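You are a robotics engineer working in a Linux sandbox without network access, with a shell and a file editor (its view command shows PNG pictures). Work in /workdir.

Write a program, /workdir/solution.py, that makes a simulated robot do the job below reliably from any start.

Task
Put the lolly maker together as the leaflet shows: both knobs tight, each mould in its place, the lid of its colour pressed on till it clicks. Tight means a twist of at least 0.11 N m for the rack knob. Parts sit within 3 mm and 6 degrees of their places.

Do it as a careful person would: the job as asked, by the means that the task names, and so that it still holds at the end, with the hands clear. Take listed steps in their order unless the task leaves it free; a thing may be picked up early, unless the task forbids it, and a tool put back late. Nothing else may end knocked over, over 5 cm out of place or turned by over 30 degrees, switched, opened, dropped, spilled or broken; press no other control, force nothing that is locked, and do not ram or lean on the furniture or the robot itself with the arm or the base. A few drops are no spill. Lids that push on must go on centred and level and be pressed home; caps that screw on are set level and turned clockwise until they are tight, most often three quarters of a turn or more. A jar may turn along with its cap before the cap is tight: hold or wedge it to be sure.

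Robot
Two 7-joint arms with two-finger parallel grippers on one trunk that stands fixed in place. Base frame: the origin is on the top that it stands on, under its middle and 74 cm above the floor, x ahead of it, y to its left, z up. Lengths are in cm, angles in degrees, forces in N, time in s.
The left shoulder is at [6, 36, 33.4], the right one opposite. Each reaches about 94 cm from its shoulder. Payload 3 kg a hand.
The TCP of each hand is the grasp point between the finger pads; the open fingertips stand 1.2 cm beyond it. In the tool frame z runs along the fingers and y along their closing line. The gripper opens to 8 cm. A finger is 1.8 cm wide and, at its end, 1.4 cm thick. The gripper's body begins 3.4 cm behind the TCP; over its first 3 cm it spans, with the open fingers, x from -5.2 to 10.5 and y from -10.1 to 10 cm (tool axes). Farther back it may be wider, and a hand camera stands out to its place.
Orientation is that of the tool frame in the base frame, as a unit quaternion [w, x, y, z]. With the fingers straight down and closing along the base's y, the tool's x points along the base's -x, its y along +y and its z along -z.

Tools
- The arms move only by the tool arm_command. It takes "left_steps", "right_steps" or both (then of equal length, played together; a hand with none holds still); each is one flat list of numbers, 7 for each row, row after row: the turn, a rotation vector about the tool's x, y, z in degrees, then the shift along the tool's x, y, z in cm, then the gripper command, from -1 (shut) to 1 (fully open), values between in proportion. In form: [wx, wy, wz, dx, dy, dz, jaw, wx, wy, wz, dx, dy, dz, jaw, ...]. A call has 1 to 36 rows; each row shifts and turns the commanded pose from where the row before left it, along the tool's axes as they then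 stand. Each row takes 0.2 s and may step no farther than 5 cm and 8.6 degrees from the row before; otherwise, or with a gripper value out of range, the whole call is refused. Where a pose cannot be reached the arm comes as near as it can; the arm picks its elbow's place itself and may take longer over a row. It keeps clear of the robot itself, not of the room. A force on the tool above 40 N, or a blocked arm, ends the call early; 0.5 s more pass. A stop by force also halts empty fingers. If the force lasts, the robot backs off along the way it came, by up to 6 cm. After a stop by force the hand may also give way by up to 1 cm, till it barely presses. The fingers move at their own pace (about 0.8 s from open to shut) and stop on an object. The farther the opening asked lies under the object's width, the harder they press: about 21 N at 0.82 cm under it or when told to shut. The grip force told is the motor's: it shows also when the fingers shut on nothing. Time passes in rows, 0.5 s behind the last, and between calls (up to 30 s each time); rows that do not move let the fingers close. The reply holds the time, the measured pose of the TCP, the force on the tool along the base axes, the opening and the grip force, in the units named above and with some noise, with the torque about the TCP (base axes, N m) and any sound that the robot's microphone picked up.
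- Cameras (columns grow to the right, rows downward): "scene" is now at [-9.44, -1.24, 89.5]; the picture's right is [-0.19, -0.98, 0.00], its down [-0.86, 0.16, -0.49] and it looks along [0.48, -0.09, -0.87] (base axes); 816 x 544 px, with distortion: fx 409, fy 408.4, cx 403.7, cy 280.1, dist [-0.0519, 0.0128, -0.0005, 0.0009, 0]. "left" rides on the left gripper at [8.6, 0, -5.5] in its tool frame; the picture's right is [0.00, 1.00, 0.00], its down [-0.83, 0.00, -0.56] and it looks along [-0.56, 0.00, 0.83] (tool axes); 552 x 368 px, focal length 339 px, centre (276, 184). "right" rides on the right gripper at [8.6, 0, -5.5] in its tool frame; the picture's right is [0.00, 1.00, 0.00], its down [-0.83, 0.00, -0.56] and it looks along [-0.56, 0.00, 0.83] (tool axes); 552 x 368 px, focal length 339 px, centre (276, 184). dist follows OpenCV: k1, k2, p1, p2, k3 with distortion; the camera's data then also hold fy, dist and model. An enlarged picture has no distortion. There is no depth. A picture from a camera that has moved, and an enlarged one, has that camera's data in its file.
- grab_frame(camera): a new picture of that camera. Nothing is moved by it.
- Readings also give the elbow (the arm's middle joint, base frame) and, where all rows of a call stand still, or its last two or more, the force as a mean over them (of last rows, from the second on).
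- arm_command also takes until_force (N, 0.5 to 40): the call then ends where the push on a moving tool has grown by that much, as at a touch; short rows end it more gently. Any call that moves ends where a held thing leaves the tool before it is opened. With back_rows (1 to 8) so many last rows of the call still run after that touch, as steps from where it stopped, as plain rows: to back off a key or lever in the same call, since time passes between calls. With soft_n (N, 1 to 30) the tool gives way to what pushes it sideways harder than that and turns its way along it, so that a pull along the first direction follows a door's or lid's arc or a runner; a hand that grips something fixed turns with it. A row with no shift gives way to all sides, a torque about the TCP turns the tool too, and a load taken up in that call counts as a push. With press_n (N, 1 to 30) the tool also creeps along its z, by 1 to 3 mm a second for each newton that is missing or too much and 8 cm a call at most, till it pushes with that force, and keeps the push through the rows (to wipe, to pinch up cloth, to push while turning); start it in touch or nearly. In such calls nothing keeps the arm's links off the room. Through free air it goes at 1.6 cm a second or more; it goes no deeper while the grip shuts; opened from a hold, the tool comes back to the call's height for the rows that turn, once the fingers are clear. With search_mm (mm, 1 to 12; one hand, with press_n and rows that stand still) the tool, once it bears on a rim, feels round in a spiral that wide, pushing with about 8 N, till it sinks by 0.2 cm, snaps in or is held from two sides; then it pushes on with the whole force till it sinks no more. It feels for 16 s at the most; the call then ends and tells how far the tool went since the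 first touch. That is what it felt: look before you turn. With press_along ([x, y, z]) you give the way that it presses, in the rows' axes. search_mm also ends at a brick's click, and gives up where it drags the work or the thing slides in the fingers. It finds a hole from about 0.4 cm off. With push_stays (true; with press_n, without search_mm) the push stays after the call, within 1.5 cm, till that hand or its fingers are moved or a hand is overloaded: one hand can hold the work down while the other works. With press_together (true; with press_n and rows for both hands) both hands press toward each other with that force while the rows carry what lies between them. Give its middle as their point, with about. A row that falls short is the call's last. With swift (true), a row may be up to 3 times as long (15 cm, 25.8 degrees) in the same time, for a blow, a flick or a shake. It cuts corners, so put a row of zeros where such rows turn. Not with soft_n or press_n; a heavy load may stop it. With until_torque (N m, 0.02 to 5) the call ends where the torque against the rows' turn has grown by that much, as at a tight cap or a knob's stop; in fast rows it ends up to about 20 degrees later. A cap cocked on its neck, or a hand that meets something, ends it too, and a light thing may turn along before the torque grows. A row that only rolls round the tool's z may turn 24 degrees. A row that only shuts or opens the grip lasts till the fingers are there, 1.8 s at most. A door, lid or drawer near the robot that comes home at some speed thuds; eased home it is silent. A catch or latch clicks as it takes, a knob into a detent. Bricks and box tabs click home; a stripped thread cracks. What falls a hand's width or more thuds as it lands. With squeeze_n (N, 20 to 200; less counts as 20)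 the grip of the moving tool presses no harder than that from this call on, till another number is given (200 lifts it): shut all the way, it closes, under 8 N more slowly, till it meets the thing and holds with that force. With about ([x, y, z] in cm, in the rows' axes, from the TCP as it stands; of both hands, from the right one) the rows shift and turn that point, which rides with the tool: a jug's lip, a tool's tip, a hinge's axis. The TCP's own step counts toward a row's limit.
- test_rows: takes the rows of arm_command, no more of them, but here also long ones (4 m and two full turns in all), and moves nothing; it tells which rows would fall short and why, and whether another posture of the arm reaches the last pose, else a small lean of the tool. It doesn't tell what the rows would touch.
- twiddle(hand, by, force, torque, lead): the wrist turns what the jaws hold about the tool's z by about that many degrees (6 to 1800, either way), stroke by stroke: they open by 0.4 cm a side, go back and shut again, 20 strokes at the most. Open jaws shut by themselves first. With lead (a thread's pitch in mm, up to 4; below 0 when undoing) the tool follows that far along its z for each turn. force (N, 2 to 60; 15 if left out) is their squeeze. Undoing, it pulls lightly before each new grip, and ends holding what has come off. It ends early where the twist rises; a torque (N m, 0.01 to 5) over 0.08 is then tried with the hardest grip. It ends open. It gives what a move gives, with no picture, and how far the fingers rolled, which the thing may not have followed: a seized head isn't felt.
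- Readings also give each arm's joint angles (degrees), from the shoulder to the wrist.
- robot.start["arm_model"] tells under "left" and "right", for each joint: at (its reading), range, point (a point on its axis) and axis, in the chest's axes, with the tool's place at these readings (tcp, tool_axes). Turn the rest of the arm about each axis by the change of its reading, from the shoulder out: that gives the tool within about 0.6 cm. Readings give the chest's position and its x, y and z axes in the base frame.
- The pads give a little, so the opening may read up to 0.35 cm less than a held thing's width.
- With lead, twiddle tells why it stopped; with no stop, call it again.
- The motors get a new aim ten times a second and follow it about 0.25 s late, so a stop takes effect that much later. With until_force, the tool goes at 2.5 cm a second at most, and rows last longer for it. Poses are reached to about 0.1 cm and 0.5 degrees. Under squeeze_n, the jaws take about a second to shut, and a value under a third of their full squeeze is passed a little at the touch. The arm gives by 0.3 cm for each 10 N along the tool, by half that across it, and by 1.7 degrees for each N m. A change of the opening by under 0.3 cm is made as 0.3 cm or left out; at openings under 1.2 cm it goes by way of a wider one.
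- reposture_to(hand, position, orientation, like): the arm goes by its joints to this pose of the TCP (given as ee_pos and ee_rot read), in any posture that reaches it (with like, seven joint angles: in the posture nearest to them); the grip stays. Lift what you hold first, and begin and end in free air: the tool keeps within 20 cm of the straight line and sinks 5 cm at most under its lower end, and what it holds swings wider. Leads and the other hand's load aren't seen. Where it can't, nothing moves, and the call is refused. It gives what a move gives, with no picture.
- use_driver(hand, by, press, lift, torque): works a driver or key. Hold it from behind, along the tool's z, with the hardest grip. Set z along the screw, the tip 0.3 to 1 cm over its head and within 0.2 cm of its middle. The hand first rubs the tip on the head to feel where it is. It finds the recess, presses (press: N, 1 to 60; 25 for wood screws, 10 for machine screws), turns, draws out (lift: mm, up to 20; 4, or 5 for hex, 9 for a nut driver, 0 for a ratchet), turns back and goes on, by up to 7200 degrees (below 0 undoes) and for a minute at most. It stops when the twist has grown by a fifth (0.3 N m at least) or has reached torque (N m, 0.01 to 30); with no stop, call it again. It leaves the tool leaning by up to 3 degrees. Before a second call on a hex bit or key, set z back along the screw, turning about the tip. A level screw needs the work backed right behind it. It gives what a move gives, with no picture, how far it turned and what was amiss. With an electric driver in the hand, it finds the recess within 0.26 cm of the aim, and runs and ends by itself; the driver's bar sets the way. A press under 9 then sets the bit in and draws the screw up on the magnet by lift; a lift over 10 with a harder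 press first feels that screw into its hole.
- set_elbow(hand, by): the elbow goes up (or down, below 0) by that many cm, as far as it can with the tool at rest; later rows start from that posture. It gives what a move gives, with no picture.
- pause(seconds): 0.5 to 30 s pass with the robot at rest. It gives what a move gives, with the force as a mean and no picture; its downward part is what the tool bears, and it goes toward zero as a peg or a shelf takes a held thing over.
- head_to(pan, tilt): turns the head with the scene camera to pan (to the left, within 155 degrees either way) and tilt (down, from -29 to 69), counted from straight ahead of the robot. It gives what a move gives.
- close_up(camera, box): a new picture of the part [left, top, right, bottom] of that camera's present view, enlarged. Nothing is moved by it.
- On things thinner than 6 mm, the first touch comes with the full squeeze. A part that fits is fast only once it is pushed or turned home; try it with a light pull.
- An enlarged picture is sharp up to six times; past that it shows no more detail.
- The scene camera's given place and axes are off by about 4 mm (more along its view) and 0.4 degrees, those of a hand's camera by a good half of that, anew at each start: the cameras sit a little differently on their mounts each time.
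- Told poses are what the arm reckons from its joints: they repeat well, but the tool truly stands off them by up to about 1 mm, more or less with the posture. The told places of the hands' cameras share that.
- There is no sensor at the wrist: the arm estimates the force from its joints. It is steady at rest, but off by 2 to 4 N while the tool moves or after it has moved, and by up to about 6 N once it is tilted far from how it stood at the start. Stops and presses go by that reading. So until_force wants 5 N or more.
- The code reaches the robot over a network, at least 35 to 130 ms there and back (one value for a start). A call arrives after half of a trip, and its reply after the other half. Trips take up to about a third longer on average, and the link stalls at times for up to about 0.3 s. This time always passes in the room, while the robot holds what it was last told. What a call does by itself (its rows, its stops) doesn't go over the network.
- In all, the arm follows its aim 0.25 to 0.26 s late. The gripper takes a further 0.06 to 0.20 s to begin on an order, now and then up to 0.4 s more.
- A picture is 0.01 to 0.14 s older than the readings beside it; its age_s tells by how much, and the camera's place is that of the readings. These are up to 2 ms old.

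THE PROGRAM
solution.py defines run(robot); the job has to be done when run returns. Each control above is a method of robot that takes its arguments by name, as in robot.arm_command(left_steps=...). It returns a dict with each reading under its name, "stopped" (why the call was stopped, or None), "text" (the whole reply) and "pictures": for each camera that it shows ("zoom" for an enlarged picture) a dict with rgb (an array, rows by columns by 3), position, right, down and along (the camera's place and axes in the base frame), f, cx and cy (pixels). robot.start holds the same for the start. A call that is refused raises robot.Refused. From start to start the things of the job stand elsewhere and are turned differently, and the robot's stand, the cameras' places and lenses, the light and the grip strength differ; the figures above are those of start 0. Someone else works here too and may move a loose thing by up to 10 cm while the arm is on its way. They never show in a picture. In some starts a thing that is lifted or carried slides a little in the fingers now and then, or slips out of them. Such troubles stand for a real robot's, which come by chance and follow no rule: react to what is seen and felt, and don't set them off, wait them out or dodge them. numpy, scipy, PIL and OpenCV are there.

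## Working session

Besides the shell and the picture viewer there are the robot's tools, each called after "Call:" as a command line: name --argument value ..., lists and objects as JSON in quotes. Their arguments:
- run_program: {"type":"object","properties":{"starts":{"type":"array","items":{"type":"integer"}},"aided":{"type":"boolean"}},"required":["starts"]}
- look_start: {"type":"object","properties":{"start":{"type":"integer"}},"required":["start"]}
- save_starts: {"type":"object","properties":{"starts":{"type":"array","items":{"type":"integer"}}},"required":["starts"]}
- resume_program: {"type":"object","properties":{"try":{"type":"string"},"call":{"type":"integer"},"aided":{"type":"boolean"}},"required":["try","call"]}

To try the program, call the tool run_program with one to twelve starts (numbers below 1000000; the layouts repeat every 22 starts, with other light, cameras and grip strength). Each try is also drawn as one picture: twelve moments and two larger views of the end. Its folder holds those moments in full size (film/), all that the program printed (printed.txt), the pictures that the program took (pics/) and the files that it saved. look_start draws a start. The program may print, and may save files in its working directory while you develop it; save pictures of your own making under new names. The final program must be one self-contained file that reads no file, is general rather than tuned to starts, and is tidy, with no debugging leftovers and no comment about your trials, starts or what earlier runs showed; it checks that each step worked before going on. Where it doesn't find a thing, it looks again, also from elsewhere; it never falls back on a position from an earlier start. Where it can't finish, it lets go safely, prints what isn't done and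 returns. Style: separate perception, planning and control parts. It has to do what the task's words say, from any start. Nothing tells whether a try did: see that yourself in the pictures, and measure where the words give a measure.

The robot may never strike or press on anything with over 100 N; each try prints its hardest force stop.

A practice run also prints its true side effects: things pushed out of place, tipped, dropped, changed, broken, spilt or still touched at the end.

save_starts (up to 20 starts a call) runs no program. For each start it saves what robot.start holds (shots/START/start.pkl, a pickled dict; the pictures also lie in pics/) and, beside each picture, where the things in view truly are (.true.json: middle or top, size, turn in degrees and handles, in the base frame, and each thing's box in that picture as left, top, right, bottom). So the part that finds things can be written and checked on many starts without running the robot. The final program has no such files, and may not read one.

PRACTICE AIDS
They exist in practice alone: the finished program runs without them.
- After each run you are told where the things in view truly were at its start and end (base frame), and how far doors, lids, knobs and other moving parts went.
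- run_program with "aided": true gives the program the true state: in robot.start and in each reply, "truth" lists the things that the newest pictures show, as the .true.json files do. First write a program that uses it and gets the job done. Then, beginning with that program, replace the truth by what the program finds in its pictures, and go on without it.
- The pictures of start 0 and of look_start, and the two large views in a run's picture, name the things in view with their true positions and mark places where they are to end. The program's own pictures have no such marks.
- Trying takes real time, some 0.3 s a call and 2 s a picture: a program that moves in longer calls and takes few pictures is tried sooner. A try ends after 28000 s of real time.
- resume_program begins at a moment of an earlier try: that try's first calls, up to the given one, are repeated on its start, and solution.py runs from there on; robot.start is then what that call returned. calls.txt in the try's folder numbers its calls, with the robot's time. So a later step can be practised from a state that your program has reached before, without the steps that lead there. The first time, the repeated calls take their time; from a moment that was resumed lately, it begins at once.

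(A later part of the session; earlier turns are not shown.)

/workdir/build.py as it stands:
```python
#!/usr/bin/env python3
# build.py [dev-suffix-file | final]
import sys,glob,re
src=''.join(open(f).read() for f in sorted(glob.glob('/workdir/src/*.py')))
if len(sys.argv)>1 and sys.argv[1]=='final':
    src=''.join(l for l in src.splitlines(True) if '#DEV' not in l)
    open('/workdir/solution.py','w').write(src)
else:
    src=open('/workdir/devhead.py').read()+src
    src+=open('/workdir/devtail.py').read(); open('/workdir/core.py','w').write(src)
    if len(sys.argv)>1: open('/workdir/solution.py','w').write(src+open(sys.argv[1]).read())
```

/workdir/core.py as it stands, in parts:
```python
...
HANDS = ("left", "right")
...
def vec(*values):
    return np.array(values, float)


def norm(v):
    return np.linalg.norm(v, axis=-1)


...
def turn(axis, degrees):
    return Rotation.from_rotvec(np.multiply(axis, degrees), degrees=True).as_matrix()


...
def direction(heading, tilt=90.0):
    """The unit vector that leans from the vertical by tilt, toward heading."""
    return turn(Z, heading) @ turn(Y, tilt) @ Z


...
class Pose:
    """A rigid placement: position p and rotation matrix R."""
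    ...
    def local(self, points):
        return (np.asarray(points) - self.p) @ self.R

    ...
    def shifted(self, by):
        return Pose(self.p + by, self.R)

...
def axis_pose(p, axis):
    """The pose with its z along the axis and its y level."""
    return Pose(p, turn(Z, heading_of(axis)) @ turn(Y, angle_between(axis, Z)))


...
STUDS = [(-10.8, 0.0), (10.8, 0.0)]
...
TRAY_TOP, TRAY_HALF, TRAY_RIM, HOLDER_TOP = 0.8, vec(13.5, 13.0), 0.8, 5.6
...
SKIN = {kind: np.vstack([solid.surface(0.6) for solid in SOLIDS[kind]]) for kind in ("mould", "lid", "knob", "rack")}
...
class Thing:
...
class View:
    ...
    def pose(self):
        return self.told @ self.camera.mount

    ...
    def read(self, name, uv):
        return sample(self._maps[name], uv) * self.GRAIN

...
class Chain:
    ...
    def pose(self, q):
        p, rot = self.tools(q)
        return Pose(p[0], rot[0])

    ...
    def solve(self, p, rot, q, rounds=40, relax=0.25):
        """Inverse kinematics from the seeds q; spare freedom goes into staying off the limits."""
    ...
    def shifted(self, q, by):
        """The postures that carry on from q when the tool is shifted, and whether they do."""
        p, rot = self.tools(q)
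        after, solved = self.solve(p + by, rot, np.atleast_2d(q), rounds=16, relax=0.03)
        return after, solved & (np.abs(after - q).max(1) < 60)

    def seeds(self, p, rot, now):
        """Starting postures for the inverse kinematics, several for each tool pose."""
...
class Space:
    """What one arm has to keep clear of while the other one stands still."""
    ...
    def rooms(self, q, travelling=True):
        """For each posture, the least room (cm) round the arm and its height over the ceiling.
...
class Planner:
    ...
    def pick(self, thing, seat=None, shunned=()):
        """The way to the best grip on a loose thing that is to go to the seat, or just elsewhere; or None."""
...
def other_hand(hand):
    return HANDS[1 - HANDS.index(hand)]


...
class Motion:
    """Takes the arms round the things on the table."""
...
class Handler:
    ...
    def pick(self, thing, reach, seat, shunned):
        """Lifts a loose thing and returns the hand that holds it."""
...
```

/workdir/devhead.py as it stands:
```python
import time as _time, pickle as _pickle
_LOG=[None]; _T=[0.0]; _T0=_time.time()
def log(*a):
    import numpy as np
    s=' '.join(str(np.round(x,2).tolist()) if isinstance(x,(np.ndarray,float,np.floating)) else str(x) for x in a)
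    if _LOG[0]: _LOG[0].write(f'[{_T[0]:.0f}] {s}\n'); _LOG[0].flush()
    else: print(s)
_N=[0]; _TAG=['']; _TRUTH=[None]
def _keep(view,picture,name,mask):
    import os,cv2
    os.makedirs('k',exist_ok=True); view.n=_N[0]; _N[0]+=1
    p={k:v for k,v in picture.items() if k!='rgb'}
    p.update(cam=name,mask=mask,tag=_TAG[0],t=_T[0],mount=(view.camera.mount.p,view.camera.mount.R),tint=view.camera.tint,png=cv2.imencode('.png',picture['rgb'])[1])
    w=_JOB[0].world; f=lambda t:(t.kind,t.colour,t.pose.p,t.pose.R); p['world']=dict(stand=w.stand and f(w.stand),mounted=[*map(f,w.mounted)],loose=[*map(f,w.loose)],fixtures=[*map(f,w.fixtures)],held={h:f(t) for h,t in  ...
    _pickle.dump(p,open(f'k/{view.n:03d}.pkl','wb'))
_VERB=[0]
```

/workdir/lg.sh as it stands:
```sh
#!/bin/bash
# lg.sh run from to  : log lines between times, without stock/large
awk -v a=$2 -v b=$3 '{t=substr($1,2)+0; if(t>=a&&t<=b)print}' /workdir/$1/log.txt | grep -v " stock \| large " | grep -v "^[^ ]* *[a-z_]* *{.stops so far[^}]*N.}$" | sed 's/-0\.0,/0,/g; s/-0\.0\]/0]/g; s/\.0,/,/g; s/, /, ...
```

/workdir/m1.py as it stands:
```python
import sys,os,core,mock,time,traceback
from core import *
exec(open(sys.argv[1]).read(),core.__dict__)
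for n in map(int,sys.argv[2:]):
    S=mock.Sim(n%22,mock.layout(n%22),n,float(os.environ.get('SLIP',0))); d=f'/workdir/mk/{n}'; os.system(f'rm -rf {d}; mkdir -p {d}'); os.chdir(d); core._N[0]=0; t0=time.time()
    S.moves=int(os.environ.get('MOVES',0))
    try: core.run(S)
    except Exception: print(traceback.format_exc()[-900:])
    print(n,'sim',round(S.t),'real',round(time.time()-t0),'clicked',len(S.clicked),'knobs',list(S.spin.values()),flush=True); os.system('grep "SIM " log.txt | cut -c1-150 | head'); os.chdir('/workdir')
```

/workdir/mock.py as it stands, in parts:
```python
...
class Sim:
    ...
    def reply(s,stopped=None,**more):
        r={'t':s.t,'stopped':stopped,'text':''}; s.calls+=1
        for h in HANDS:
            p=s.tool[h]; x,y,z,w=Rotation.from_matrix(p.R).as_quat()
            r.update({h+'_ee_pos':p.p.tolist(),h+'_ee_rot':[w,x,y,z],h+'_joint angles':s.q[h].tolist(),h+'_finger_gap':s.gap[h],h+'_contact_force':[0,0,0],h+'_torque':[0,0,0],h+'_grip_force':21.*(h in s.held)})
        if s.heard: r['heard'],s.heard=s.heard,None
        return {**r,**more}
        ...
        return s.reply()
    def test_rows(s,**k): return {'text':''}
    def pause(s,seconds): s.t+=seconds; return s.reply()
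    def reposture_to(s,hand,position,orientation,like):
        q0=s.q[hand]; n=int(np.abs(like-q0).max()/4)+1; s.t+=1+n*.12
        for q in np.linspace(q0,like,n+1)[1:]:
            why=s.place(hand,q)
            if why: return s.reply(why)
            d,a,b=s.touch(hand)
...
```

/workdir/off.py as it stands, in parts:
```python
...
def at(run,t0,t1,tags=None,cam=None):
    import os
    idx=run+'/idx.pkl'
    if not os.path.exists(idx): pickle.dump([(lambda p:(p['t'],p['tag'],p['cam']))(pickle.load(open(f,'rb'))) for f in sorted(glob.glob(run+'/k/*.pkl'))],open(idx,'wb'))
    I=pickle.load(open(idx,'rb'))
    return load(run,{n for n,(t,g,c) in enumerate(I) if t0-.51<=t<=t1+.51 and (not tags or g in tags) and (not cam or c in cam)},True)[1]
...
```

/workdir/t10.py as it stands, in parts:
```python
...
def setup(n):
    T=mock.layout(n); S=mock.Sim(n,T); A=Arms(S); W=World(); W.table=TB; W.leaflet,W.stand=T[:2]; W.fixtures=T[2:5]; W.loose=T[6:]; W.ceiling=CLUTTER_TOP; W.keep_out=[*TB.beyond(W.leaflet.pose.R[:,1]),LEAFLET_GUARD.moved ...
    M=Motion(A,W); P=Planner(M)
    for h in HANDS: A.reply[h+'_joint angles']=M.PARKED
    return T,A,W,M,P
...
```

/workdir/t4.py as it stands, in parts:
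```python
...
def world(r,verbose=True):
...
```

View /workdir/a.png

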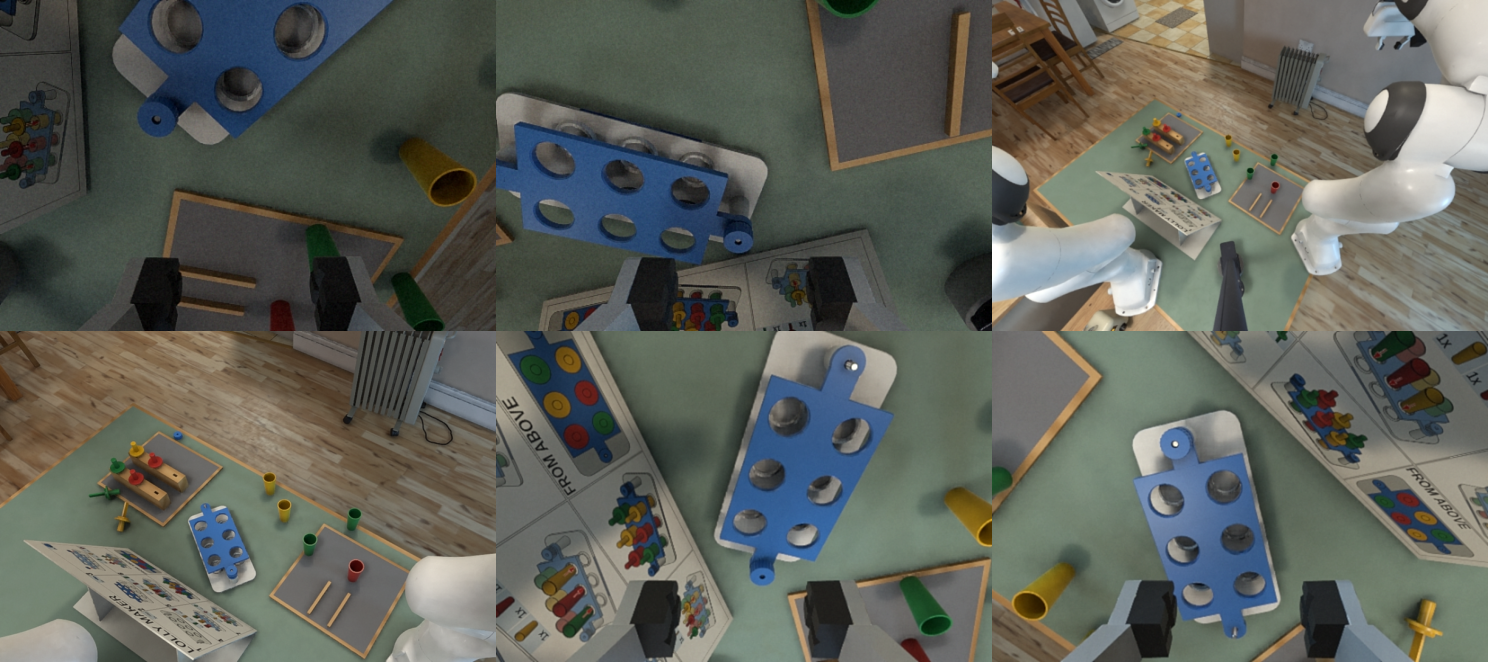

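```bash
cd /workdir && cat > t45.py <<'EOF'
from off import *
import sys
run=sys.argv[1]
for t0,t1 in eval(sys.argv[2]):
    for v in at(run,t0,t1)[-1:]:
        s=v.world.stand; print(round(v.t),v.tag,s.pose.p,round(s.pose.yaw,1),'studs',[s.pose((*a,0))[:2].round(1) for a in STUDS])
EOF
python t45.py runs/040_start200 "[(300,500),(570,580),(590,600)]"; python t45.py runs/040_start203 "[(250,280),(440,475),(490,500),(530,540)]";  python t45.py runs/040_start210 "[(250,280),(440,475),(490,500),(530,540)]"; python t45.py runs/040_start214 "[(200,240),(300,340),(360,368),(380,400)]"; ./lg.sh runs/040_start214 236 400 170 | grep -v rolled | head -70
```

```text
349 grasp [45.21  4.08  0.  ] 34.1 studs [array([36.3, -2. ]), array([54.2, 10.1])]
577 grasp [43.61  7.36  0.  ] 13.5 studs [array([33.1,  4.8]), array([54.1,  9.9])]
279 grasp [44.17  1.16  0.  ] 45.0 studs [array([36.5, -6.5]), array([51.8,  8.8])]
462 seated [44.31  1.12  0.  ] 45.0 studs [array([36.7, -6.5]), array([52. ,  8.7])]
499 aim [44.18  1.1   0.  ] 44.2 studs [array([36.4, -6.4]), array([51.9,  8.6])]
538 aim [45.74  2.5   0.  ] 45.4 studs [array([38.2, -5.2]), array([53.3, 10.2])]
275 grasp [48.46  5.05  0.  ] 45.3 studs [array([40.9, -2.6]), array([56.1, 12.7])]
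464 seated [48.32  5.1   0.  ] 45.4 studs [array([40.7, -2.6]), array([55.9, 12.8])]
499 aim [49.07  6.03  0.  ] 45.4 studs [array([41.5, -1.7]), array([56.7, 13.7])]
235 sight [44.12  7.68  0.  ] 51.0 studs [array([37.3, -0.7]), array([50.9, 16.1])]
336 aim [44.19  7.48  0.  ] 51.0 studs [array([37.4, -0.9]), array([51. , 15.9])]
367 seated [44.18  7.51  0.  ] 51.0 studs [array([37.4, -0.9]), array([51. , 15.9])]
382 grasp [42.87  8.25  0.  ] 60.5 studs [array([37.6, -1.1]), array([48.2, 17.6])]
[241] confirm rack [20.36,-15.51,1.74] shift 0.02 sup 0.99 0.76 share 0.34
[241] joint [20.37,-15.51,1.77] tilt 0.0 sup 0.95
[246] advance left short [0,0.02,0.0] force [-0.3,-0.1,1.7]
[247] closed left gap 2.67 for 2.68 force [-0.3,-0.1,1.7]
[249] STOP row 9 (left hand): the held thing left the tool 
[249] TROUBLE the rack slipped out of the left hand 
[261] stand [-0.18,0.06,0.0] -0.07 sup 0.98 1.0
[261] rack [19.96,-14.38,1.72] 0.0 0.96
[261] mounted 0 loose 15
[261] STEP the rack
[271] stand [0.14,-0.09,0] 0.05 sup 0.89 0.56
[271] pick rack [19.96,-14.38,1.72] tilt 0.0 left place 0 2.68 4.2 cost 4.59 [40.3,19.64,30.11,127.89,-16.63,36.11,21.56]
[274] confirm rack [19.96,-14.38,1.72] shift 0.04 sup 0.98 0.75 share 0.35
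[274] joint [19.97,-14.37,1.74] tilt 0.0 sup 0.96
[279] advance left short [0,0.03,0.05] force [0.2,-1.6,2.1]
[280] closed left gap 2.67 for 2.68 force [0.4,-1.6,2.1]
[283] held [-0.02,0.01,-0.11] [0.08,0.23,0.19] sup 0.95 0.25 gap 2.67
[283] STEP the rack
[283] place left [48.07,7.98,4.81] tilt 0.24 4.18 cost 1.12 [-1.39,13.36,34.01,136.29,-13.8,33.08,4.77]
[288] stand [0,0,0.0] 0.0 sup 0.0 0.0
[288] stand [0,0.05,0.0] -0.07 sup 1.0 0.64
[288] held [0.02,0,-0.02] [0.12,-0.23,-0.06] sup 0.81 0.26 gap 2.67
[293] advance left short [-0.02,-0.01,0.0] force [-1,0.1,1.7]
[293] stand [0,0,0.0] 0.0 sup 0.0 0.0
[293] stand [0.01,0.05,0.0] -0.06 sup 1.0 0.6
[293] held [-0.03,0,0.02] [-0.04,0.01,-0.04] sup 0.83 0.23 gap 2.67
[301] sunk [0.05,-0.04,0.01] force [-0.7,-0.7,1.8]
[305] stand [0.03,-0.02,0] 0.04 sup 0.57 0.56
[305] seated rack [0.02,-0.06,-0.04] tilt 0.27 sup 0.96 0.75
[305] STEP the left knob
[305] pick knob [54.25,28.12,0.76] tilt 0.0 left place 0 2.64 4.84 cost 3.78 [39.08,10.97,-28.8,139.56,10.2,31.19,-60.69]
[312] confirm knob [54.25,28.12,0.76] shift 0.02 sup 1.0 1.0 share 0.63
[312] joint [54.23,28.1,0.75] tilt 0.0 sup 1.0
[317] advance left short [0.01,0.04,0.03] force [0.8,-1.1,1.3]
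[318] closed left gap 2.64 for 2.64 force [1.3,-1.8,1.7]
[321] held [0,0,-0.03] [0.01,0.18,0] sup 0.93 0.59 gap 2.64
[321] STEP the left knob
[321] place left [37.33,-0.81,6.22] tilt 0.18 4.04 cost 1.66 [-16.46,18.72,63.55,139.38,-29.21,35.65,-73.62]
[331] stand [0.07,-0.11,-0.01] -0.12 sup 0.98 0.3
[331] held [0.04,0.01,0.02] [0,-0.17,0.0] sup 0.85 0.58 gap 2.57
[336] advance left short [0.01,0.03,-0.03] force [-1.3,-0.2,1.9]
[336] stand [-0.01,0.03,-0.01] 0.03 sup 0.93 0.28
[336] held [0.03,0,0] [0.01,-0.2,0.0] sup 0.81 0.54 gap 2.57
[342] STOP row 7 (left hand): force 
[342] sunk [0.01,0,1.02] force [-1,1.4,1.7]
[344] STOP row 5 (left hand): force 
[344] sunk [0.08,-0.01,0.93] force [0,-0.4,1.6]
[346] coaxed {} [-0.02,0.01,-0.03] force [-1.5,4.1,8.1]
[363] {'the left tool went since the first touch': [0.09,-0.04,-0.48]}
[363] coaxed {'search_mm': 3} [0.04,-0.04,-0.53] force [3.4,5.3,8.8]
[367] stand [-1.21,0.8,-0.01] 8.9 sup 0.88 0.3
[367] seated knob [0,0.03,0.56] tilt 0.08 sup 0.95 0.82
[367] STEP the left knob
[372] stand [-0.11,-0.06,-0.01] 0.54 sup 0.88 0.5
[376] advance left short [-0.06,-0.02,0.05] force [0.7,-1,0.9]
[377] closed left gap 2.54 for 2.64 force [0.8,-0.7,1.2]
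[377] screw right [-14.2,14.87,59.34,142.4,-24.43,32.26,-55.2] [-25,9.03,46.7,144.61,-13.28,29.82,-87.14]
[382] stand [0,0.2,-0.01] -0.51 sup 0.75 0.63
[387] advance right short [-0.07,0.02,0.0] force [-0.6,0.5,-0.2]
[388] closed right gap 2.45 for 2.64 force [-0.8,-0.1,-0.2]
[393] closed right gap 2.45 for 2.64 force [0.3,1,0.4]
```

```bash
cd /workdir && python - <<'EOF'
s=open('mock.py').read()
s=s.replace("    def test_rows(s,**k): return {'text':''}\n","""    def test_rows(s,**k):
        h=next(iter(k))[:-6]; g=s.tool[h]; o=other_hand(h)
        for r in np.reshape(k[h+'_steps'],(-1,7)): g=g@Pose(r[3:6],turn(r[:3],1))
        ch=s.ch[h]; sd=ch.seeds(g.p[None],g.R[None],s.q[h])[0]; q,ok=ch.solve(np.repeat(g.p[None],len(sd),0),np.repeat(g.R[None],len(sd),0),sd)
        room=Space(ch,[],0,s.ch[o],Motion.PARKED,None,[],0).rooms(q[ok],False)[0].max() if ok.any() else -9
        return {'text':' '*27+('no clear posture' if room<(2.7 if norm((g.p-ch.shoulder)[:2])<25 else .9) else 'fine')}
""")
open('mock.py','w').write(s)
EOF
./build.py d0.py; (OMP_NUM_THREADS=1 python m1.py d0.py 11 & OMP_NUM_THREADS=1 python m1.py d0.py 7; wait) 2>&1 | tail -20;  grep " pick .*mould" mk/11/log.txt | cut -c1-220
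```

```text
The lolly maker is put together.
7 sim 1145 real 222 clicked 6 knobs [2000, 2000]
[780] SIM collision red mould tray -0.15 [29.51, -39.59, 6.35]
Trouble with the green mould at the front left: the left hand has missed the green mould.
Trouble with the green mould at the front left: no mould for it is to be got at.
Trouble with the green mould at the front left: no mould for it is to be got at.
Trouble with the green mould at the front left: no mould for it is to be got at.
Trouble with the green mould at the front left: no mould for it is to be got at.
Trouble with the green mould at the front left: no mould for it is to be got at.
Trouble with the green mould at the front left: no mould for it is to be got at.
Trouble with the green mould at the front left: no mould for it is to be got at.
Trouble with the green mould at the front left: no mould for it is to be got at.
Trouble with the green mould at the front left: no mould for it is to be got at.
Not done: the green mould at the front left, the red mould at the front middle, the yellow mould at the front right, the red lid at the back left, the yellow lid at the back middle, the green lid at the back right, the green lid at the front left, the red lid at the front middle, the yellow lid at the front right.
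11 sim 1028 real 486 clicked 0 knobs [2000, 2000]
[809] SIM falls green mould [18.37, -38.44, 1.49]
[643] pick red mould [29.0, -27.9, 4.1] tilt 0.0 left place 0 3.35 5.35 cost 4.62 [36.9, 44.09, 39.91, 95.01, -33.72, 53.53, -86.35]
[684] pick yellow mould [55.1, -6.4, 3.3] tilt 0.0 right place 0 3.35 5.35 cost 3.42 [23.25, 20.75, 7.83, 122.41, -4.6, 37.1, -12.89]
[716] pick green mould [44.29, -15.1, 3.3] tilt 0.0 right place 0 3.35 5.35 cost 3.56 [17.26, 2.71, 11.2, 149.72, -1.14, 27.63, -5.21]
[742] pick red mould [28.4, -35.9, 4.1] tilt 0.0 left place -20 3.35 5.35 cost 6.34 [40.53, 52.67, 38.28, 84.18, -16.88, 42.4, -54.34]
[793] pick green mould [18.51, -38.69, 1.53] tilt 85.6 left move -115 3.1 6.43 cost 32.82 [27.09, 49.55, 49.72, 100.9, -10.6, 39.84, -82.34]
```

```bash
cd /workdir; ./lg.sh mk/11 790 860 200 | grep -v "test " | head -20; grep "stock green mould" mk/11/log.txt | tail -3; sed -n 84,116p mock.py | cut -c1-260; sed -n 129,140p mock.py | cut -c1-260
```

```text
[793] stand [0.01,0,0.0] -0.03 sup 0.97 0.42
[793] mounted 6 loose 9
[793] STEP the green mould at the front left
[793] pick green mould [18.51,-38.69,1.53] tilt 85.6 left move -115 3.1 6.43 cost 32.82 [27.09,49.55,49.72,100.9,-10.6,39.84,-82.34]
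[804] confirm green mould [18.51,-38.69,1.53] shift 0.02 sup 1.0 0.96 share 0.93
[804] joint [18.52,-38.69,1.53] tilt 85.6 sup 1.0
[809] advance left short [0,0,0.0] force [0,0,0.0]
[809] closed left gap 4.41 for 3.1 force [0,0,0.0]
[809] SIM falls green mould [18.37,-38.44,1.49]
[813] TROUBLE the left hand has missed the green mould 
[840] stand [-0.01,-0.06,0.0] 0.01 sup 0.99 0.63
[840] mounted 6 loose 9
[840] STEP the green mould at the front left
[840] TROUBLE no mould for it is to be got at 
[860] stand [-0.02,0,0.0] -0.06 sup 0.99 0.63
[860] mounted 6 loose 9
[860] STEP the green mould at the front left
[860] TROUBLE no mould for it is to be got at 
[980]   stock green mould [18.1, -35.15, 2.33] tilt 85.6 head 96.91
[1004]   stock green mould [18.1, -35.15, 2.33] tilt 85.6 head 96.9
[1028]   stock green mould [18.1, -35.15, 2.33] tilt 85.6 head 96.89
        return d.min()
    def touch(s,h):
        """deepest overlap of the hand or its load with anything"""
        tool=s.tool[h]; own=s.held.get(h,(None,))[0]; out=[(9,None,None)]
        H=tool(np.vstack([b.surface(.7) for b in finger_boxes(s.gap[h])+HAND_BODY])); out.append((H[:,2].min(),'hand','table'))
        fixed=own is not None and s.is_fixed(own); P=own.pose(s.P[own.kind]) if own and not fixed else None
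        if P is not None: out.append((P[:,2].min(),own,'table'))
        for t in s.things:
            if t is own or norm(t.centre-tool.p)>45: continue
            out.append((s.inside(t,H),'hand',t))
            if P is not None:
                d=s.inside(t,P)
                if t.kind=='stand' and own.kind=='knob': d=max(d,0) if s.stud(own) is None else own.pose.p[2]-5.35 if own.pose.tilt<20 else 9
                out.append((d,own,t))
        o=other_hand(h); out.append((distance_to([b.moved(s.tool[o]) for b in finger_boxes(s.gap[o])+HAND_BODY],H).min(),'hand','other hand'))
        return min(out,key=lambda e:e[0])
    def stud(s,t):
        L=s.stand.pose.local(t.centre); return next((k for k in STUDS if norm(L[:2]-k)<.25),None)
    def is_fixed(s,t): return t in s.spin or t in s.clicked or (t.kind=='rack' and any(k.kind=='knob' for k in s.spin))
    def place(s,h,q,pose=None):
        before=s.tool[h]; s.q[h]=q; s.tool[h]=pose or s.ch[h].pose(q)
        if h in s.held:
            t,rel=s.held[h]
            if t in s.spin: s.screw(t,rotvec(before.R.T@s.tool[h].R)[2])
            elif not s.is_fixed(t):
                t.pose=s.tool[h]@rel
                if t.centre[2]>9 and s.rng.random()<s.slips: log('SIM slip',t); del s.held[h]; s.gap[h]=0.; s.fall(t); return 'the held thing left the tool'
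    def screw(s,t,by):
        over=s.spin[t]+by-2000; s.spin[t]=min(s.spin[t]+by,2000); t.pose.p[2]=5.35-.55*s.spin[t]/2000
        for h in s.held:
            if s.held[h][0] is t: s.gap[h]=s.octagon(h,t)
    def octagon(s,h,t): return round(2.64*np.cos(np.radians(22.5-abs((s.tool[h].yaw+s.spin[t]+22.5)%45-22.5))),2)
    def fall(s,t):
        log('SIM falls',t,t.centre)
        for k in range(300):
            ax=direction(s.rng.uniform(0,360),{'mould':86,'lid':115}.get(t.kind,0)); t.pose=axis_pose(t.centre+s.rng.normal(0,.5,3),ax); t.pose.p[2]-=t.pose(s.P[t.kind])[:,2].min()
            for z in (0,.8):
                t.pose.p[2]+=z
                if min(s.inside(o,t.pose(s.P[t.kind])) for o in others)>-.02 and norm(s.stand.pose.local(t.centre)/(1.6,1,9))>11: return
    def jaw(s,h,j):
        g=(j+1)*4; tool=s.tool[h]
        if h in s.held:
            if g>s.gap[h]+.2:
                t=s.held.pop(h)[0]; s.gap[h]=g
                if not s.is_fixed(t) and not any(t is e[0] for e in s.held.values()): s.fall(t)
```

```bash
cd /workdir && cat > t46.py <<'EOF'
from t10 import *
import core
core.log=lambda *a,**k:None
T,A,W,M,P=setup(11); rng=np.random.default_rng(int(sys.argv[1])); S=A.robot
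for h in HANDS: S.q[h]=M.PARKED; S.tool[h]=S.ch[h].pose(M.PARKED)
A.reply=S.reply()
tray=[t for t in W.fixtures if t.kind=='tray']; n=0
while n<int(sys.argv[2]):
    r,b,hd=rng.uniform(11.5,15),rng.uniform(-45,45),rng.uniform(0,360)
    c=vec(6,-36,1.53)+r*direction(b); ax=direction(hd,85.6); t=Thing('mould','green',axis_pose(c-3.3*ax,ax)); sk=t.pose(SKIN['mould'])
    if norm(sk[:,:2]-(6,-36)).min()<8.5: continue
    ins=[(np.abs(x.pose.local(sk)[:,:2])<TRAY_HALF).all(1) for x in tray][1]
    if ins.all(): t=t.at(t.pose.shifted(.8*Z))
    elif ins.any(): continue
    n+=1; W.loose=[t]
    for M.leeway in (0,1.2,2.4):
        q=P.pick(t)
        if q: break
    print(round(r,1),round(b),'rel',round((hd-b+180)%360-180),'tray' if ins.all() else '',M.leeway,q and (q.hand,q.grip.use,q.grip.lean,q.grip.width,round(q.gap,1),round(float(q.cost),1)),flush=True)
EOF
(OMP_NUM_THREADS=1 python t46.py 1 22 > o1.txt & OMP_NUM_THREADS=1 python t46.py 2 22 > o2.txt; wait); cat o1.txt o2.txt | sort -n
```

```text
11.8 -22 rel -114  0 ('right', 'move', 135, 3.1, 6.4, 37.1)
11.8 -22 rel -63  2.4 None
11.9 -27 rel 129  0 ('right', 'move', 135, 3.1, 5.6, 33.5)
11.9 -42 rel -66  2.4 None
12.1 -11 rel 125  0 ('right', 'move', 135, 3.1, 5.6, 33.7)
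12.1 -29 rel -114  0 ('right', 'move', 0.0, 6.6, 8.0, 33.3)
12.2 -10 rel 93  2.4 None
12.2 -21 rel -68  2.4 None
12.2 -22 rel -171  0 ('right', 'pass', 130, 2.8, 5.0, 15.1)
12.2 -38 rel -14  0 ('right', 'place', -45, 3.35, 5.3, 15.6)
12.2 -40 rel 139  0 ('right', 'pass', 130, 2.8, 5.0, 25.3)
12.2 -5 rel 114  0 ('left', 'move', 0.0, 6.6, 8.0, 24.5)
12.4 -18 rel -49  0 ('right', 'place', -45, 3.35, 5.3, 23.0)
12.5 -31 rel 20  0 ('right', 'place', -45, 3.35, 5.3, 21.4)
12.5 -44 rel -83  2.4 None
12.6 -17 rel -136  0 ('left', 'pass', 130, 2.8, 5.0, 15.4)
12.8 -5 rel -66  2.4 None
12.8 -5 rel 137  2.4 None
12.9 -28 rel 153  0 ('right', 'pass', 130, 2.8, 5.0, 21.8)
13.0 -18 rel -107  0 ('left', 'move', -115, 3.1, 6.4, 33.0)
13.1 -33 rel 178  0 ('right', 'pass', 130, 2.8, 5.0, 14.2)
13.2 -26 rel 74  0 ('left', 'move', -45, 3.5, 6.8, 28.3)
13.3 -35 rel -101  0 ('right', 'move', 0.0, 6.6, 8.0, 23.6)
13.3 -44 rel 98  0 ('right', 'move', 0.0, 6.6, 8.0, 23.5)
13.4 -19 rel 57  0 ('left', 'move', -45, 3.5, 6.0, 25.6)
13.6 -19 rel -13  0 ('right', 'place', -45, 3.35, 5.3, 14.0)
13.6 -22 rel -36  0 ('right', 'place', -45, 3.35, 5.3, 24.8)
13.9 -29 rel 172  0 ('right', 'pass', 130, 2.8, 5.0, 13.7)
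13.9 -33 rel 169  0 ('right', 'pass', 130, 2.8, 5.0, 13.7)
13.9 -35 rel 73  0 ('right', 'move', 0.0, 6.6, 8.0, 23.6)
14.3 -28 rel -43  0 ('left', 'move', 0.0, 6.6, 8.0, 24.1)
14.4 -34 rel 23  0 ('right', 'place', -45, 3.35, 5.3, 13.8)
14.4 -35 rel 56  0 ('right', 'place', -45, 3.35, 5.3, 23.6)
14.4 -39 rel -23  0 ('right', 'place', -45, 3.35, 5.3, 13.6)
14.5 -34 rel -62  0 ('right', 'move', 0.0, 6.6, 8.0, 24.0)
14.7 33 rel -107 tray 0 ('left', 'move', 0.0, 6.6, 8.0, 20.5)
14.8 -17 rel 169  0 ('right', 'move', 130, 3.1, 6.4, 27.6)
14.8 -23 rel -106  0 ('left', 'move', 130, 3.1, 5.6, 25.7)
14.8 -31 rel -142  0 ('right', 'pass', 130, 2.8, 5.0, 14.1)
14.9 -21 rel 114  0 ('right', 'move', 0.0, 6.6, 8.0, 22.7)
14.9 -31 rel -155  0 ('right', 'pass', 130, 2.8, 5.0, 13.4)
14.9 -40 rel 115  0 ('right', 'move', 0.0, 6.6, 8.0, 22.7)
14.9 -41 rel -1  0 ('right', 'place', -45, 3.35, 5.3, 12.8)
15.0 -23 rel 116  0 ('right', 'move', 0.0, 6.6, 8.0, 22.7)
```

```bash
cd /workdir
./build.py d0.py && python -c "import ast;ast.parse(open('solution.py').read())"
```

```text
(no output)
```

Call:
run_program --starts '[231,220,223,224,226,227,234]'

```text
start 231: the program ran to its end; ended at 1506 s after 1148 calls; force stops 0; side effects: none; picture: runs/042_start231/film.png
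truly, at the start (base frame, cm): lolly stand middle [43.8, 8.2, 3.0], turned 23.0 degrees; mould rack middle [22.3, -17.3, 2.2], turned 45.0 degrees; red lolly mould middle [29.0, -27.9, 4.1], turned -64.0 degrees; yellow lolly mould middle [24.5, -0.8, 3.3], turned 132.0 degrees; green lolly mould middle [18.5, -38.7, 1.5], turned 146.0 degrees; green lolly mould middle [44.3, -15.1, 3.3], turned -140.0 degrees; red lolly mould middle [28.4, -35.8, 4.1], turned -61.0 degrees; yellow lolly mould middle [55.1, -6.4, 3.3], turned -157.0 degrees; rack knob middle [81.3, 10.7, 0.8], turned -131.0 degrees; rack knob middle [69.0, -0.7, 0.8], turned 23.0 degrees; red lolly lid middle [71.4, 22.6, 5.5], turned 45.0 degrees; yellow lolly lid middle [70.3, 13.6, 3.1], turned 114.0 degrees; green lolly lid middle [71.4, 33.2, 5.5], turned 45.0 degrees; green lolly lid middle [78.8, 21.8, 3.1], turned 126.0 degrees; red lolly lid middle [66.1, 27.9, 5.5], turned 45.0 degrees; yellow lolly lid middle [76.7, 27.9, 5.5], turned 45.0 degrees
truly, at the end (base frame, cm): lolly stand middle [43.7, 8.0, 3.0], turned 23.0 degrees; mould rack middle [43.7, 7.9, 4.4], turned 23.0 degrees; red lolly mould middle [37.5, 8.4, 4.1], turned -51.0 degrees; yellow lolly mould middle [50.0, 7.4, 4.1], turned -132.0 degrees; green lolly mould middle [39.8, 3.1, 4.1], turned 160.0 degrees; green lolly mould middle [47.9, 12.7, 4.1], turned -126.0 degrees; red lolly mould middle [44.9, 5.3, 4.1], turned -90.0 degrees; yellow lolly mould middle [42.6, 10.5, 4.1], turned -142.0 degrees; rack knob middle [53.7, 12.1, 5.5], turned 82.0 degrees; rack knob middle [33.8, 3.8, 5.5], turned 154.0 degrees; red lolly lid middle [44.9, 5.3, 6.7], turned -22.0 degrees; yellow lolly lid middle [50.0, 7.4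, 6.7], turned -34.0 degrees; green lolly lid middle [47.9, 12.7, 6.7], turned 16.0 degrees; green lolly lid middle [39.8, 3.1, 6.7], turned 25.0 degrees; red lolly lid middle [37.5, 8.4, 6.7], turned 5.0 degrees; yellow lolly lid middle [42.6, 10.5, 6.7], turned 11.0 degrees
The lolly maker is put together.

start 220: the program ran to its end; ended at 1388 s after 1034 calls; force stops 0; side effects: none; picture: runs/042_start220/film.png
truly, at the start (base frame, cm): lolly stand middle [46.5, 0.3, 3.0], turned 40.0 degrees; mould rack middle [22.3, -17.3, 2.2], turned 45.0 degrees; red lolly mould middle [28.1, -24.9, 4.1], turned 45.0 degrees; yellow lolly mould middle [47.3, -14.2, 3.3], turned 116.0 degrees; green lolly mould middle [31.0, -35.1, 4.1], turned 155.0 degrees; green lolly mould middle [18.2, -7.6, 3.3], turned -63.0 degrees; red lolly mould middle [29.1, -42.7, 1.5], turned 43.0 degrees; yellow lolly mould middle [55.4, -11.6, 3.3], turned 75.0 degrees; rack knob middle [78.0, 12.1, 1.6], turned 1.0 degrees; rack knob middle [80.3, 17.7, 1.6], turned 35.0 degrees; red lolly lid middle [70.6, 22.2, 5.5], turned 47.0 degrees; yellow lolly lid middle [71.3, 1.1, 2.3], turned 147.0 degrees; green lolly lid middle [70.2, 32.8, 5.5], turned 47.0 degrees; green lolly lid middle [77.0, 33.0, 3.1], turned -106.0 degrees; red lolly lid middle [65.1, 27.3, 5.5], turned 47.0 degrees; yellow lolly lid middle [75.7, 27.7, 5.5], turned 47.0 degrees
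truly, at the end (base frame, cm): lolly stand middle [46.6, 0.5, 3.0], turned 38.0 degrees; mould rack middle [46.6, 0.4, 4.4], turned 38.0 degrees; red lolly mould middle [40.4, -0.8, 4.1], turned 30.0 degrees; yellow lolly mould middle [52.9, 1.5, 4.1], turned 11.0 degrees; green lolly mould middle [44.0, -5.3, 4.1], turned 94.0 degrees; green lolly mould middle [49.3, 6.1, 4.1], turned -120.0 degrees; red lolly mould middle [48.5, -1.9, 4.1], turned -89.0 degrees; yellow lolly mould middle [44.9, 2.6, 4.1], turned 98.0 degrees; rack knob middle [38.2, -6.2, 5.5], turned 139.0 degrees; rack knob middle [55.1, 7.1, 5.5], turned -57.0 degrees; red lolly lid middle [40.4, -0.8, 6.7], turned -129.0 degrees; yellow lolly lid middle [52.9, 1.5, 6.7], turned -139.0 degrees; green lolly lid middle [49.3, 6.1, 6.7], turned 14.0 degrees; green lolly lid middle [44.0, -5.3, 6.7], turned -131.0 degrees; red lolly lid middle [48.5, -1.9, 6.7], turned -18.0 degrees; yellow lolly lid middle [44.9, 2.6, 6.7], turned 7.0 degrees
The lolly maker is put together.

start 223: the program ran to its end; ended at 1515 s after 1080 calls; force stops 0; side effects: none; picture: runs/042_start223/film.png
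truly, at the start (base frame, cm): lolly stand middle [45.2, 4.8, 3.0], turned 57.0 degrees; mould rack middle [21.1, -19.1, 2.2], turned 44.0 degrees; red lolly mould middle [26.8, -26.7, 4.1], turned 44.0 degrees; yellow lolly mould middle [60.6, 2.4, 3.3], turned 13.0 degrees; green lolly mould middle [10.7, -14.1, 3.3], turned 139.0 degrees; green lolly mould middle [22.0, -4.5, 3.3], turned -125.0 degrees; red lolly mould middle [22.3, -36.5, 4.1], turned -171.0 degrees; yellow lolly mould middle [50.6, -15.2, 3.3], turned -46.0 degrees; rack knob middle [87.0, 24.4, 1.6], turned 104.0 degrees; rack knob middle [72.6, 6.1, 1.6], turned -116.0 degrees; red lolly lid middle [71.6, 16.5, 3.1], turned -130.0 degrees; yellow lolly lid middle [66.4, 12.0, 3.1], turned -42.0 degrees; green lolly lid middle [71.8, 32.4, 5.5], turned 42.0 degrees; green lolly lid middle [62.9, 39.3, 2.3], turned 92.0 degrees; red lolly lid middle [66.2, 27.4, 5.5], turned 42.0 degrees; yellow lolly lid middle [81.1, 24.0, 3.1], turned -46.0 degrees
truly, at the end (base frame, cm): lolly stand middle [45.6, 5.0, 3.0], turned 55.0 degrees; mould rack middle [45.6, 4.9, 4.4], turned 55.0 degrees; red lolly mould middle [40.1, 1.9, 4.1], turned 62.0 degrees; yellow lolly mould middle [43.3, 6.7, 4.1], turned -6.0 degrees; green lolly mould middle [44.8, -1.3, 4.1], turned 176.0 degrees; green lolly mould middle [46.5, 11.2, 4.1], turned -57.0 degrees; red lolly mould middle [48.0, 3.3, 4.1], turned 176.0 degrees; yellow lolly mould middle [51.3, 7.8, 4.1], turned 71.0 degrees; rack knob middle [51.8, 13.8, 5.5], turned 149.0 degrees; rack knob middle [39.4, -3.9, 5.5], turned 144.0 degrees; red lolly lid middle [48.0, 3.3, 6.7], turned -122.0 degrees; yellow lolly lid middle [43.3, 6.7, 6.7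], turned 16.0 degrees; green lolly lid middle [46.5, 11.2, 6.7], turned -1.0 degrees; green lolly lid middle [44.8, -1.3, 6.7], turned -43.0 degrees; red lolly lid middle [40.1, 1.9, 6.7], turned -89.0 degrees; yellow lolly lid middle [51.3, 7.8, 6.7], turned -135.0 degrees
The lolly maker is put together.

start 224: the program ran to its end; ended at 1432 s after 1048 calls; force stops 0; side effects: none; picture: runs/042_start224/film.png
truly, at the start (base frame, cm): lolly stand middle [43.0, 5.9, 3.0], turned 36.0 degrees; mould rack middle [22.5, -16.4, 2.2], turned 44.0 degrees; red lolly mould middle [28.3, -24.0, 4.1], turned 44.0 degrees; yellow lolly mould middle [56.7, 0.2, 3.3], turned -33.0 degrees; green lolly mould middle [19.3, -42.2, 1.5], turned 78.0 degrees; green lolly mould middle [35.5, -26.1, 4.1], turned 44.0 degrees; red lolly mould middle [54.6, -17.1, 3.3], turned 46.0 degrees; yellow lolly mould middle [40.4, -20.3, 4.1], turned -9.0 degrees; rack knob middle [76.8, 8.6, 1.2], turned 148.0 degrees; rack knob middle [86.4, 32.6, 0.8], turned -24.0 degrees; red lolly lid middle [71.2, 14.7, 3.1], turned -152.0 degrees; yellow lolly lid middle [80.7, 23.8, 3.0], turned 146.0 degrees; green lolly lid middle [71.4, 33.2, 5.5], turned 45.0 degrees; green lolly lid middle [70.0, 42.4, 2.3], turned -36.0 degrees; red lolly lid middle [66.1, 27.9, 5.5], turned 45.0 degrees; yellow lolly lid middle [76.7, 27.9, 5.5], turned 45.0 degrees
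truly, at the end (base frame, cm): lolly stand middle [42.7, 6.0, 3.0], turned 35.0 degrees; mould rack middle [42.7, 6.0, 4.4], turned 35.0 degrees; red lolly mould middle [44.3, 3.7, 4.1], turned 76.0 degrees; yellow lolly mould middle [40.9, 8.4, 4.1], turned 71.0 degrees; green lolly mould middle [39.8, 0.4, 4.1], turned -43.0 degrees; green lolly mould middle [45.6, 11.5, 4.1], turned 33.0 degrees; red lolly mould middle [36.4, 5.0, 4.1], turned 110.0 degrees; yellow lolly mould middle [48.9, 6.9, 4.1], turned 41.0 degrees; rack knob middle [51.5, 12.2, 5.5], turned -93.0 degrees; rack knob middle [33.9, -0.3, 5.5], turned -154.0 degrees; red lolly lid middle [44.3, 3.7, 6.7], turned -124.0 degrees; yellow lolly lid middle [48.9, 6.9, 6.7], turned 15.0 degrees; green lolly lid middle [45.6, 11.5, 6.7], turned 9.0 degrees; green lolly lid middle [39.8, 0.4, 6.7], turned -94.0 degrees; red lolly lid middle [36.4, 5.0, 6.7], turned -48.0 degrees; yellow lolly lid middle [40.9, 8.4, 6.7], turned -15.0 degrees
The lolly maker is put together.

start 226: the program ran to its end; ended at 1440 s after 1103 calls; force stops 0; side effects: none; picture: runs/042_start226/film.png
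truly, at the start (base frame, cm): lolly stand middle [46.5, 1.6, 3.0], turned 56.0 degrees; mould rack middle [22.3, -17.3, 2.2], turned 45.0 degrees; red lolly mould middle [30.2, -22.7, 4.1], turned 170.0 degrees; yellow lolly mould middle [36.8, -25.3, 4.1], turned -129.0 degrees; green lolly mould middle [52.5, -9.3, 3.3], turned 54.0 degrees; red lolly mould middle [39.0, -31.0, 3.3], turned -133.0 degrees; yellow lolly mould middle [48.6, -16.4, 3.3], turned 70.0 degrees; rack knob middle [86.5, 31.6, 0.8], turned -36.0 degrees; rack knob middle [69.1, -1.4, 0.8], turned 21.0 degrees; red lolly lid middle [74.0, 19.4, 3.1], turned 24.0 degrees; yellow lolly lid middle [81.9, 9.8, 2.3], turned -75.0 degrees; green lolly lid middle [71.4, 33.2, 5.5], turned 45.0 degrees; green lolly lid middle [65.5, 41.8, 2.3], turned 75.0 degrees; red lolly lid middle [66.1, 27.9, 5.5], turned 45.0 degrees; yellow lolly lid middle [76.7, 27.9, 5.5], turned 45.0 degrees; lid board middle [71.4, 22.6, 2.8], turned 45.0 degrees
truly, at the end (base frame, cm): lolly stand middle [46.4, 2.3, 3.0], turned 56.0 degrees; mould rack middle [46.3, 2.3, 4.4], turned 56.0 degrees; red lolly mould middle [40.9, -0.8, 4.1], turned 166.0 degrees; yellow lolly mould middle [51.8, 5.3, 4.1], turned -83.0 degrees; green lolly mould middle [45.7, -4.0, 4.1], turned 14.0 degrees; green lolly mould middle [47.1, 8.5, 4.1], turned 62.0 degrees; red lolly mould middle [48.7, 0.7, 4.1], turned -121.0 degrees; yellow lolly mould middle [44.0, 3.8, 4.1], turned 120.0 degrees; rack knob middle [52.4, 11.2, 5.5], turned 65.0 degrees; rack knob middle [40.3, -6.7, 5.5], turned -14.0 degrees; red lolly lid middle [48.7, 0.7, 6.7], turned -22.0 degrees; yellow lolly lid middle [51.8, 5.3, 6.7], turned 108.0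 degrees; green lolly lid middle [47.1, 8.5, 6.7], turned 13.0 degrees; green lolly lid middle [45.7, -4.0, 6.7], turned -82.0 degrees; red lolly lid middle [40.9, -0.8, 6.7], turned -117.0 degrees; yellow lolly lid middle [44.0, 3.8, 6.7], turned 29.0 degrees
The lolly maker is put together.

start 227: the program ran to its end; ended at 2536 s after 1663 calls; force stops 0; side effects: lolly knob1 on the floor; picture: runs/042_start227/film.png
truly, at the start (base frame, cm): lolly stand middle [40.9, 3.8, 3.0], turned 45.0 degrees; mould rack middle [22.3, -17.3, 2.2], turned 45.0 degrees; red lolly mould middle [28.1, -24.9, 4.1], turned 45.0 degrees; yellow lolly mould middle [55.2, -4.0, 3.3], turned 87.0 degrees; green lolly mould middle [17.9, -42.8, 1.5], turned 74.0 degrees; green lolly mould middle [50.7, -15.0, 3.3], turned -180.0 degrees; red lolly mould middle [29.5, -39.6, 3.3], turned 79.0 degrees; yellow lolly mould middle [44.5, -30.0, 1.5], turned -122.0 degrees; rack knob middle [62.7, -7.2, 0.8], turned 6.0 degrees; rack knob middle [85.8, 17.1, 1.0], turned 150.0 degrees; red lolly lid middle [74.6, 19.6, 3.1], turned -150.0 degrees; yellow lolly lid middle [68.4, 13.0, 3.1], turned 166.0 degrees; green lolly lid middle [71.4, 33.2, 5.5], turned 45.0 degrees; green lolly lid middle [66.5, 48.2, 1.7], turned -61.0 degrees; red lolly lid middle [66.1, 27.9, 5.5], turned 45.0 degrees; yellow lolly lid middle [76.7, 27.9, 5.5], turned 45.0 degrees
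truly, at the end (base frame, cm): lolly stand middle [40.8, 3.5, 3.0], turned 46.0 degrees; mould rack middle [40.9, 3.6, 4.4], turned 46.0 degrees; red lolly mould middle [28.1, -24.9, 4.1], turned 45.0 degrees; yellow lolly mould middle [55.2, -4.0, 3.3], turned 87.0 degrees; green lolly mould middle [50.7, -15.0, 3.3], turned -180.0 degrees; red lolly mould middle [29.5, -39.6, 3.3], turned 79.0 degrees; yellow lolly mould middle [44.5, -30.0, 1.5], turned -122.0 degrees; rack knob middle [33.3, -4.2, 5.5], turned 147.0 degrees; red lolly lid middle [74.6, 19.6, 3.1], turned -150.0 degrees; yellow lolly lid middle [68.4, 13.0, 3.1], turned 167.0 degrees; green lolly lid middle [71.4, 33.2, 5.5], turned 45.0 degrees; green lolly lid middle [66.5, 48.2, 1.7], turned -61.0 degrees; red lolly lid middle [66.1, 27.9, 5.5], turned 45.0 degrees; yellow lolly lid middle [76.7, 27.9, 5.5], turned 45.0 degrees
truly, parts that move: toy piano key C5 slides from 0 (shut) to 8 (open) mm: -0 at the start, -0 to -0 on the way, -0 at the end; toy piano key C5 sharp slides from 0 (shut) to 8 (open) mm: -0 at the start, -0 to -0 on the way, -0 at the end
Trouble with the right knob: the knob slipped out of the left hand.
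Trouble with the right knob: no knob for it is to be found.
Trouble with the right knob: no knob for it is to be found.
Trouble with the right knob: no knob for it is to be found.
Trouble with the right knob: no knob for it is to be found.
Trouble with the right knob: no knob for it is to be found.
Trouble with the right knob: no knob for it is to be found.
Trouble with the right knob: no knob for it is to be found.
Trouble with the right knob: no knob for it is to be found.
Trouble with the right knob: no knob for it is to be found.
Trouble with the right knob: no knob for it is to be found.
Not done: the right knob, the red mould at the back left, the yellow mould at the back middle, the green mould at the back right, the green mould at the front left, the red mould at the front middle, the yellow mould at the front right, the red lid at the back left, the yellow lid at the back middle, the green lid at the back right, the green lid at the front left, the red lid at the front middle, the yellow lid at the front right.

start 234: the program ran to its end; ended at 1566 s after 1166 calls; force stops 1, the hardest at 40 N; side effects: none; picture: runs/042_start234/film.png
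truly, at the start (base frame, cm): lolly stand middle [46.5, 5.8, 3.0], turned 33.0 degrees; mould rack middle [22.4, -15.5, 2.2], turned 45.0 degrees; red lolly mould middle [26.6, -28.2, 4.1], turned -48.0 degrees; yellow lolly mould middle [49.7, -10.4, 3.3], turned -156.0 degrees; green lolly mould middle [19.5, -38.8, 1.5], turned 133.0 degrees; green lolly mould middle [42.0, -29.8, 1.5], turned 41.0 degrees; red lolly mould middle [38.6, -32.7, 1.5], turned 71.0 degrees; yellow lolly mould middle [41.7, -17.4, 4.1], turned -104.0 degrees; rack knob middle [66.0, 12.7, 1.6], turned 77.0 degrees; rack knob middle [80.6, 24.2, 1.6], turned 85.0 degrees; red lolly lid middle [74.0, 21.9, 5.4], turned 52.0 degrees; yellow lolly lid middle [78.9, 41.3, 1.8], turned -14.0 degrees; green lolly lid middle [71.4, 33.2, 5.5], turned 45.0 degrees; green lolly lid middle [63.2, 50.0, 2.3], turned 38.0 degrees; red lolly lid middle [66.1, 27.9, 5.5], turned 45.0 degrees; yellow lolly lid middle [76.7, 27.9, 5.5], turned 45.0 degrees
truly, at the end (base frame, cm): lolly stand middle [46.3, 6.0, 3.0], turned 32.0 degrees; mould rack middle [46.3, 6.0, 4.4], turned 32.0 degrees; red lolly mould middle [40.1, 5.5, 4.1], turned -16.0 degrees; yellow lolly mould middle [44.7, 8.4, 4.1], turned -137.0 degrees; green lolly mould middle [43.2, 0.6, 4.1], turned 7.0 degrees; green lolly mould middle [49.5, 11.5, 4.1], turned 39.0 degrees; red lolly mould middle [47.8, 3.7, 4.1], turned -55.0 degrees; yellow lolly mould middle [52.6, 6.6, 4.1], turned 162.0 degrees; rack knob middle [37.1, 0.2, 5.5], turned -144.0 degrees; rack knob middle [55.4, 11.8, 5.5], turned -28.0 degrees; red lolly lid middle [47.8, 3.7, 6.7], turned 6.0 degrees; yellow lolly lid middle [52.6, 6.6, 6.7], turned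 22.0 degrees; green lolly lid middle [49.5, 11.5, 6.7], turned 19.0 degrees; green lolly lid middle [43.2, 0.6, 6.7], turned -176.0 degrees; red lolly lid middle [40.1, 5.5, 6.7], turned -71.0 degrees; yellow lolly lid middle [44.7, 8.4, 6.7], turned 8.0 degrees
Trouble with the left knob: the left hand has missed the knob.
The lolly maker is put together.
```

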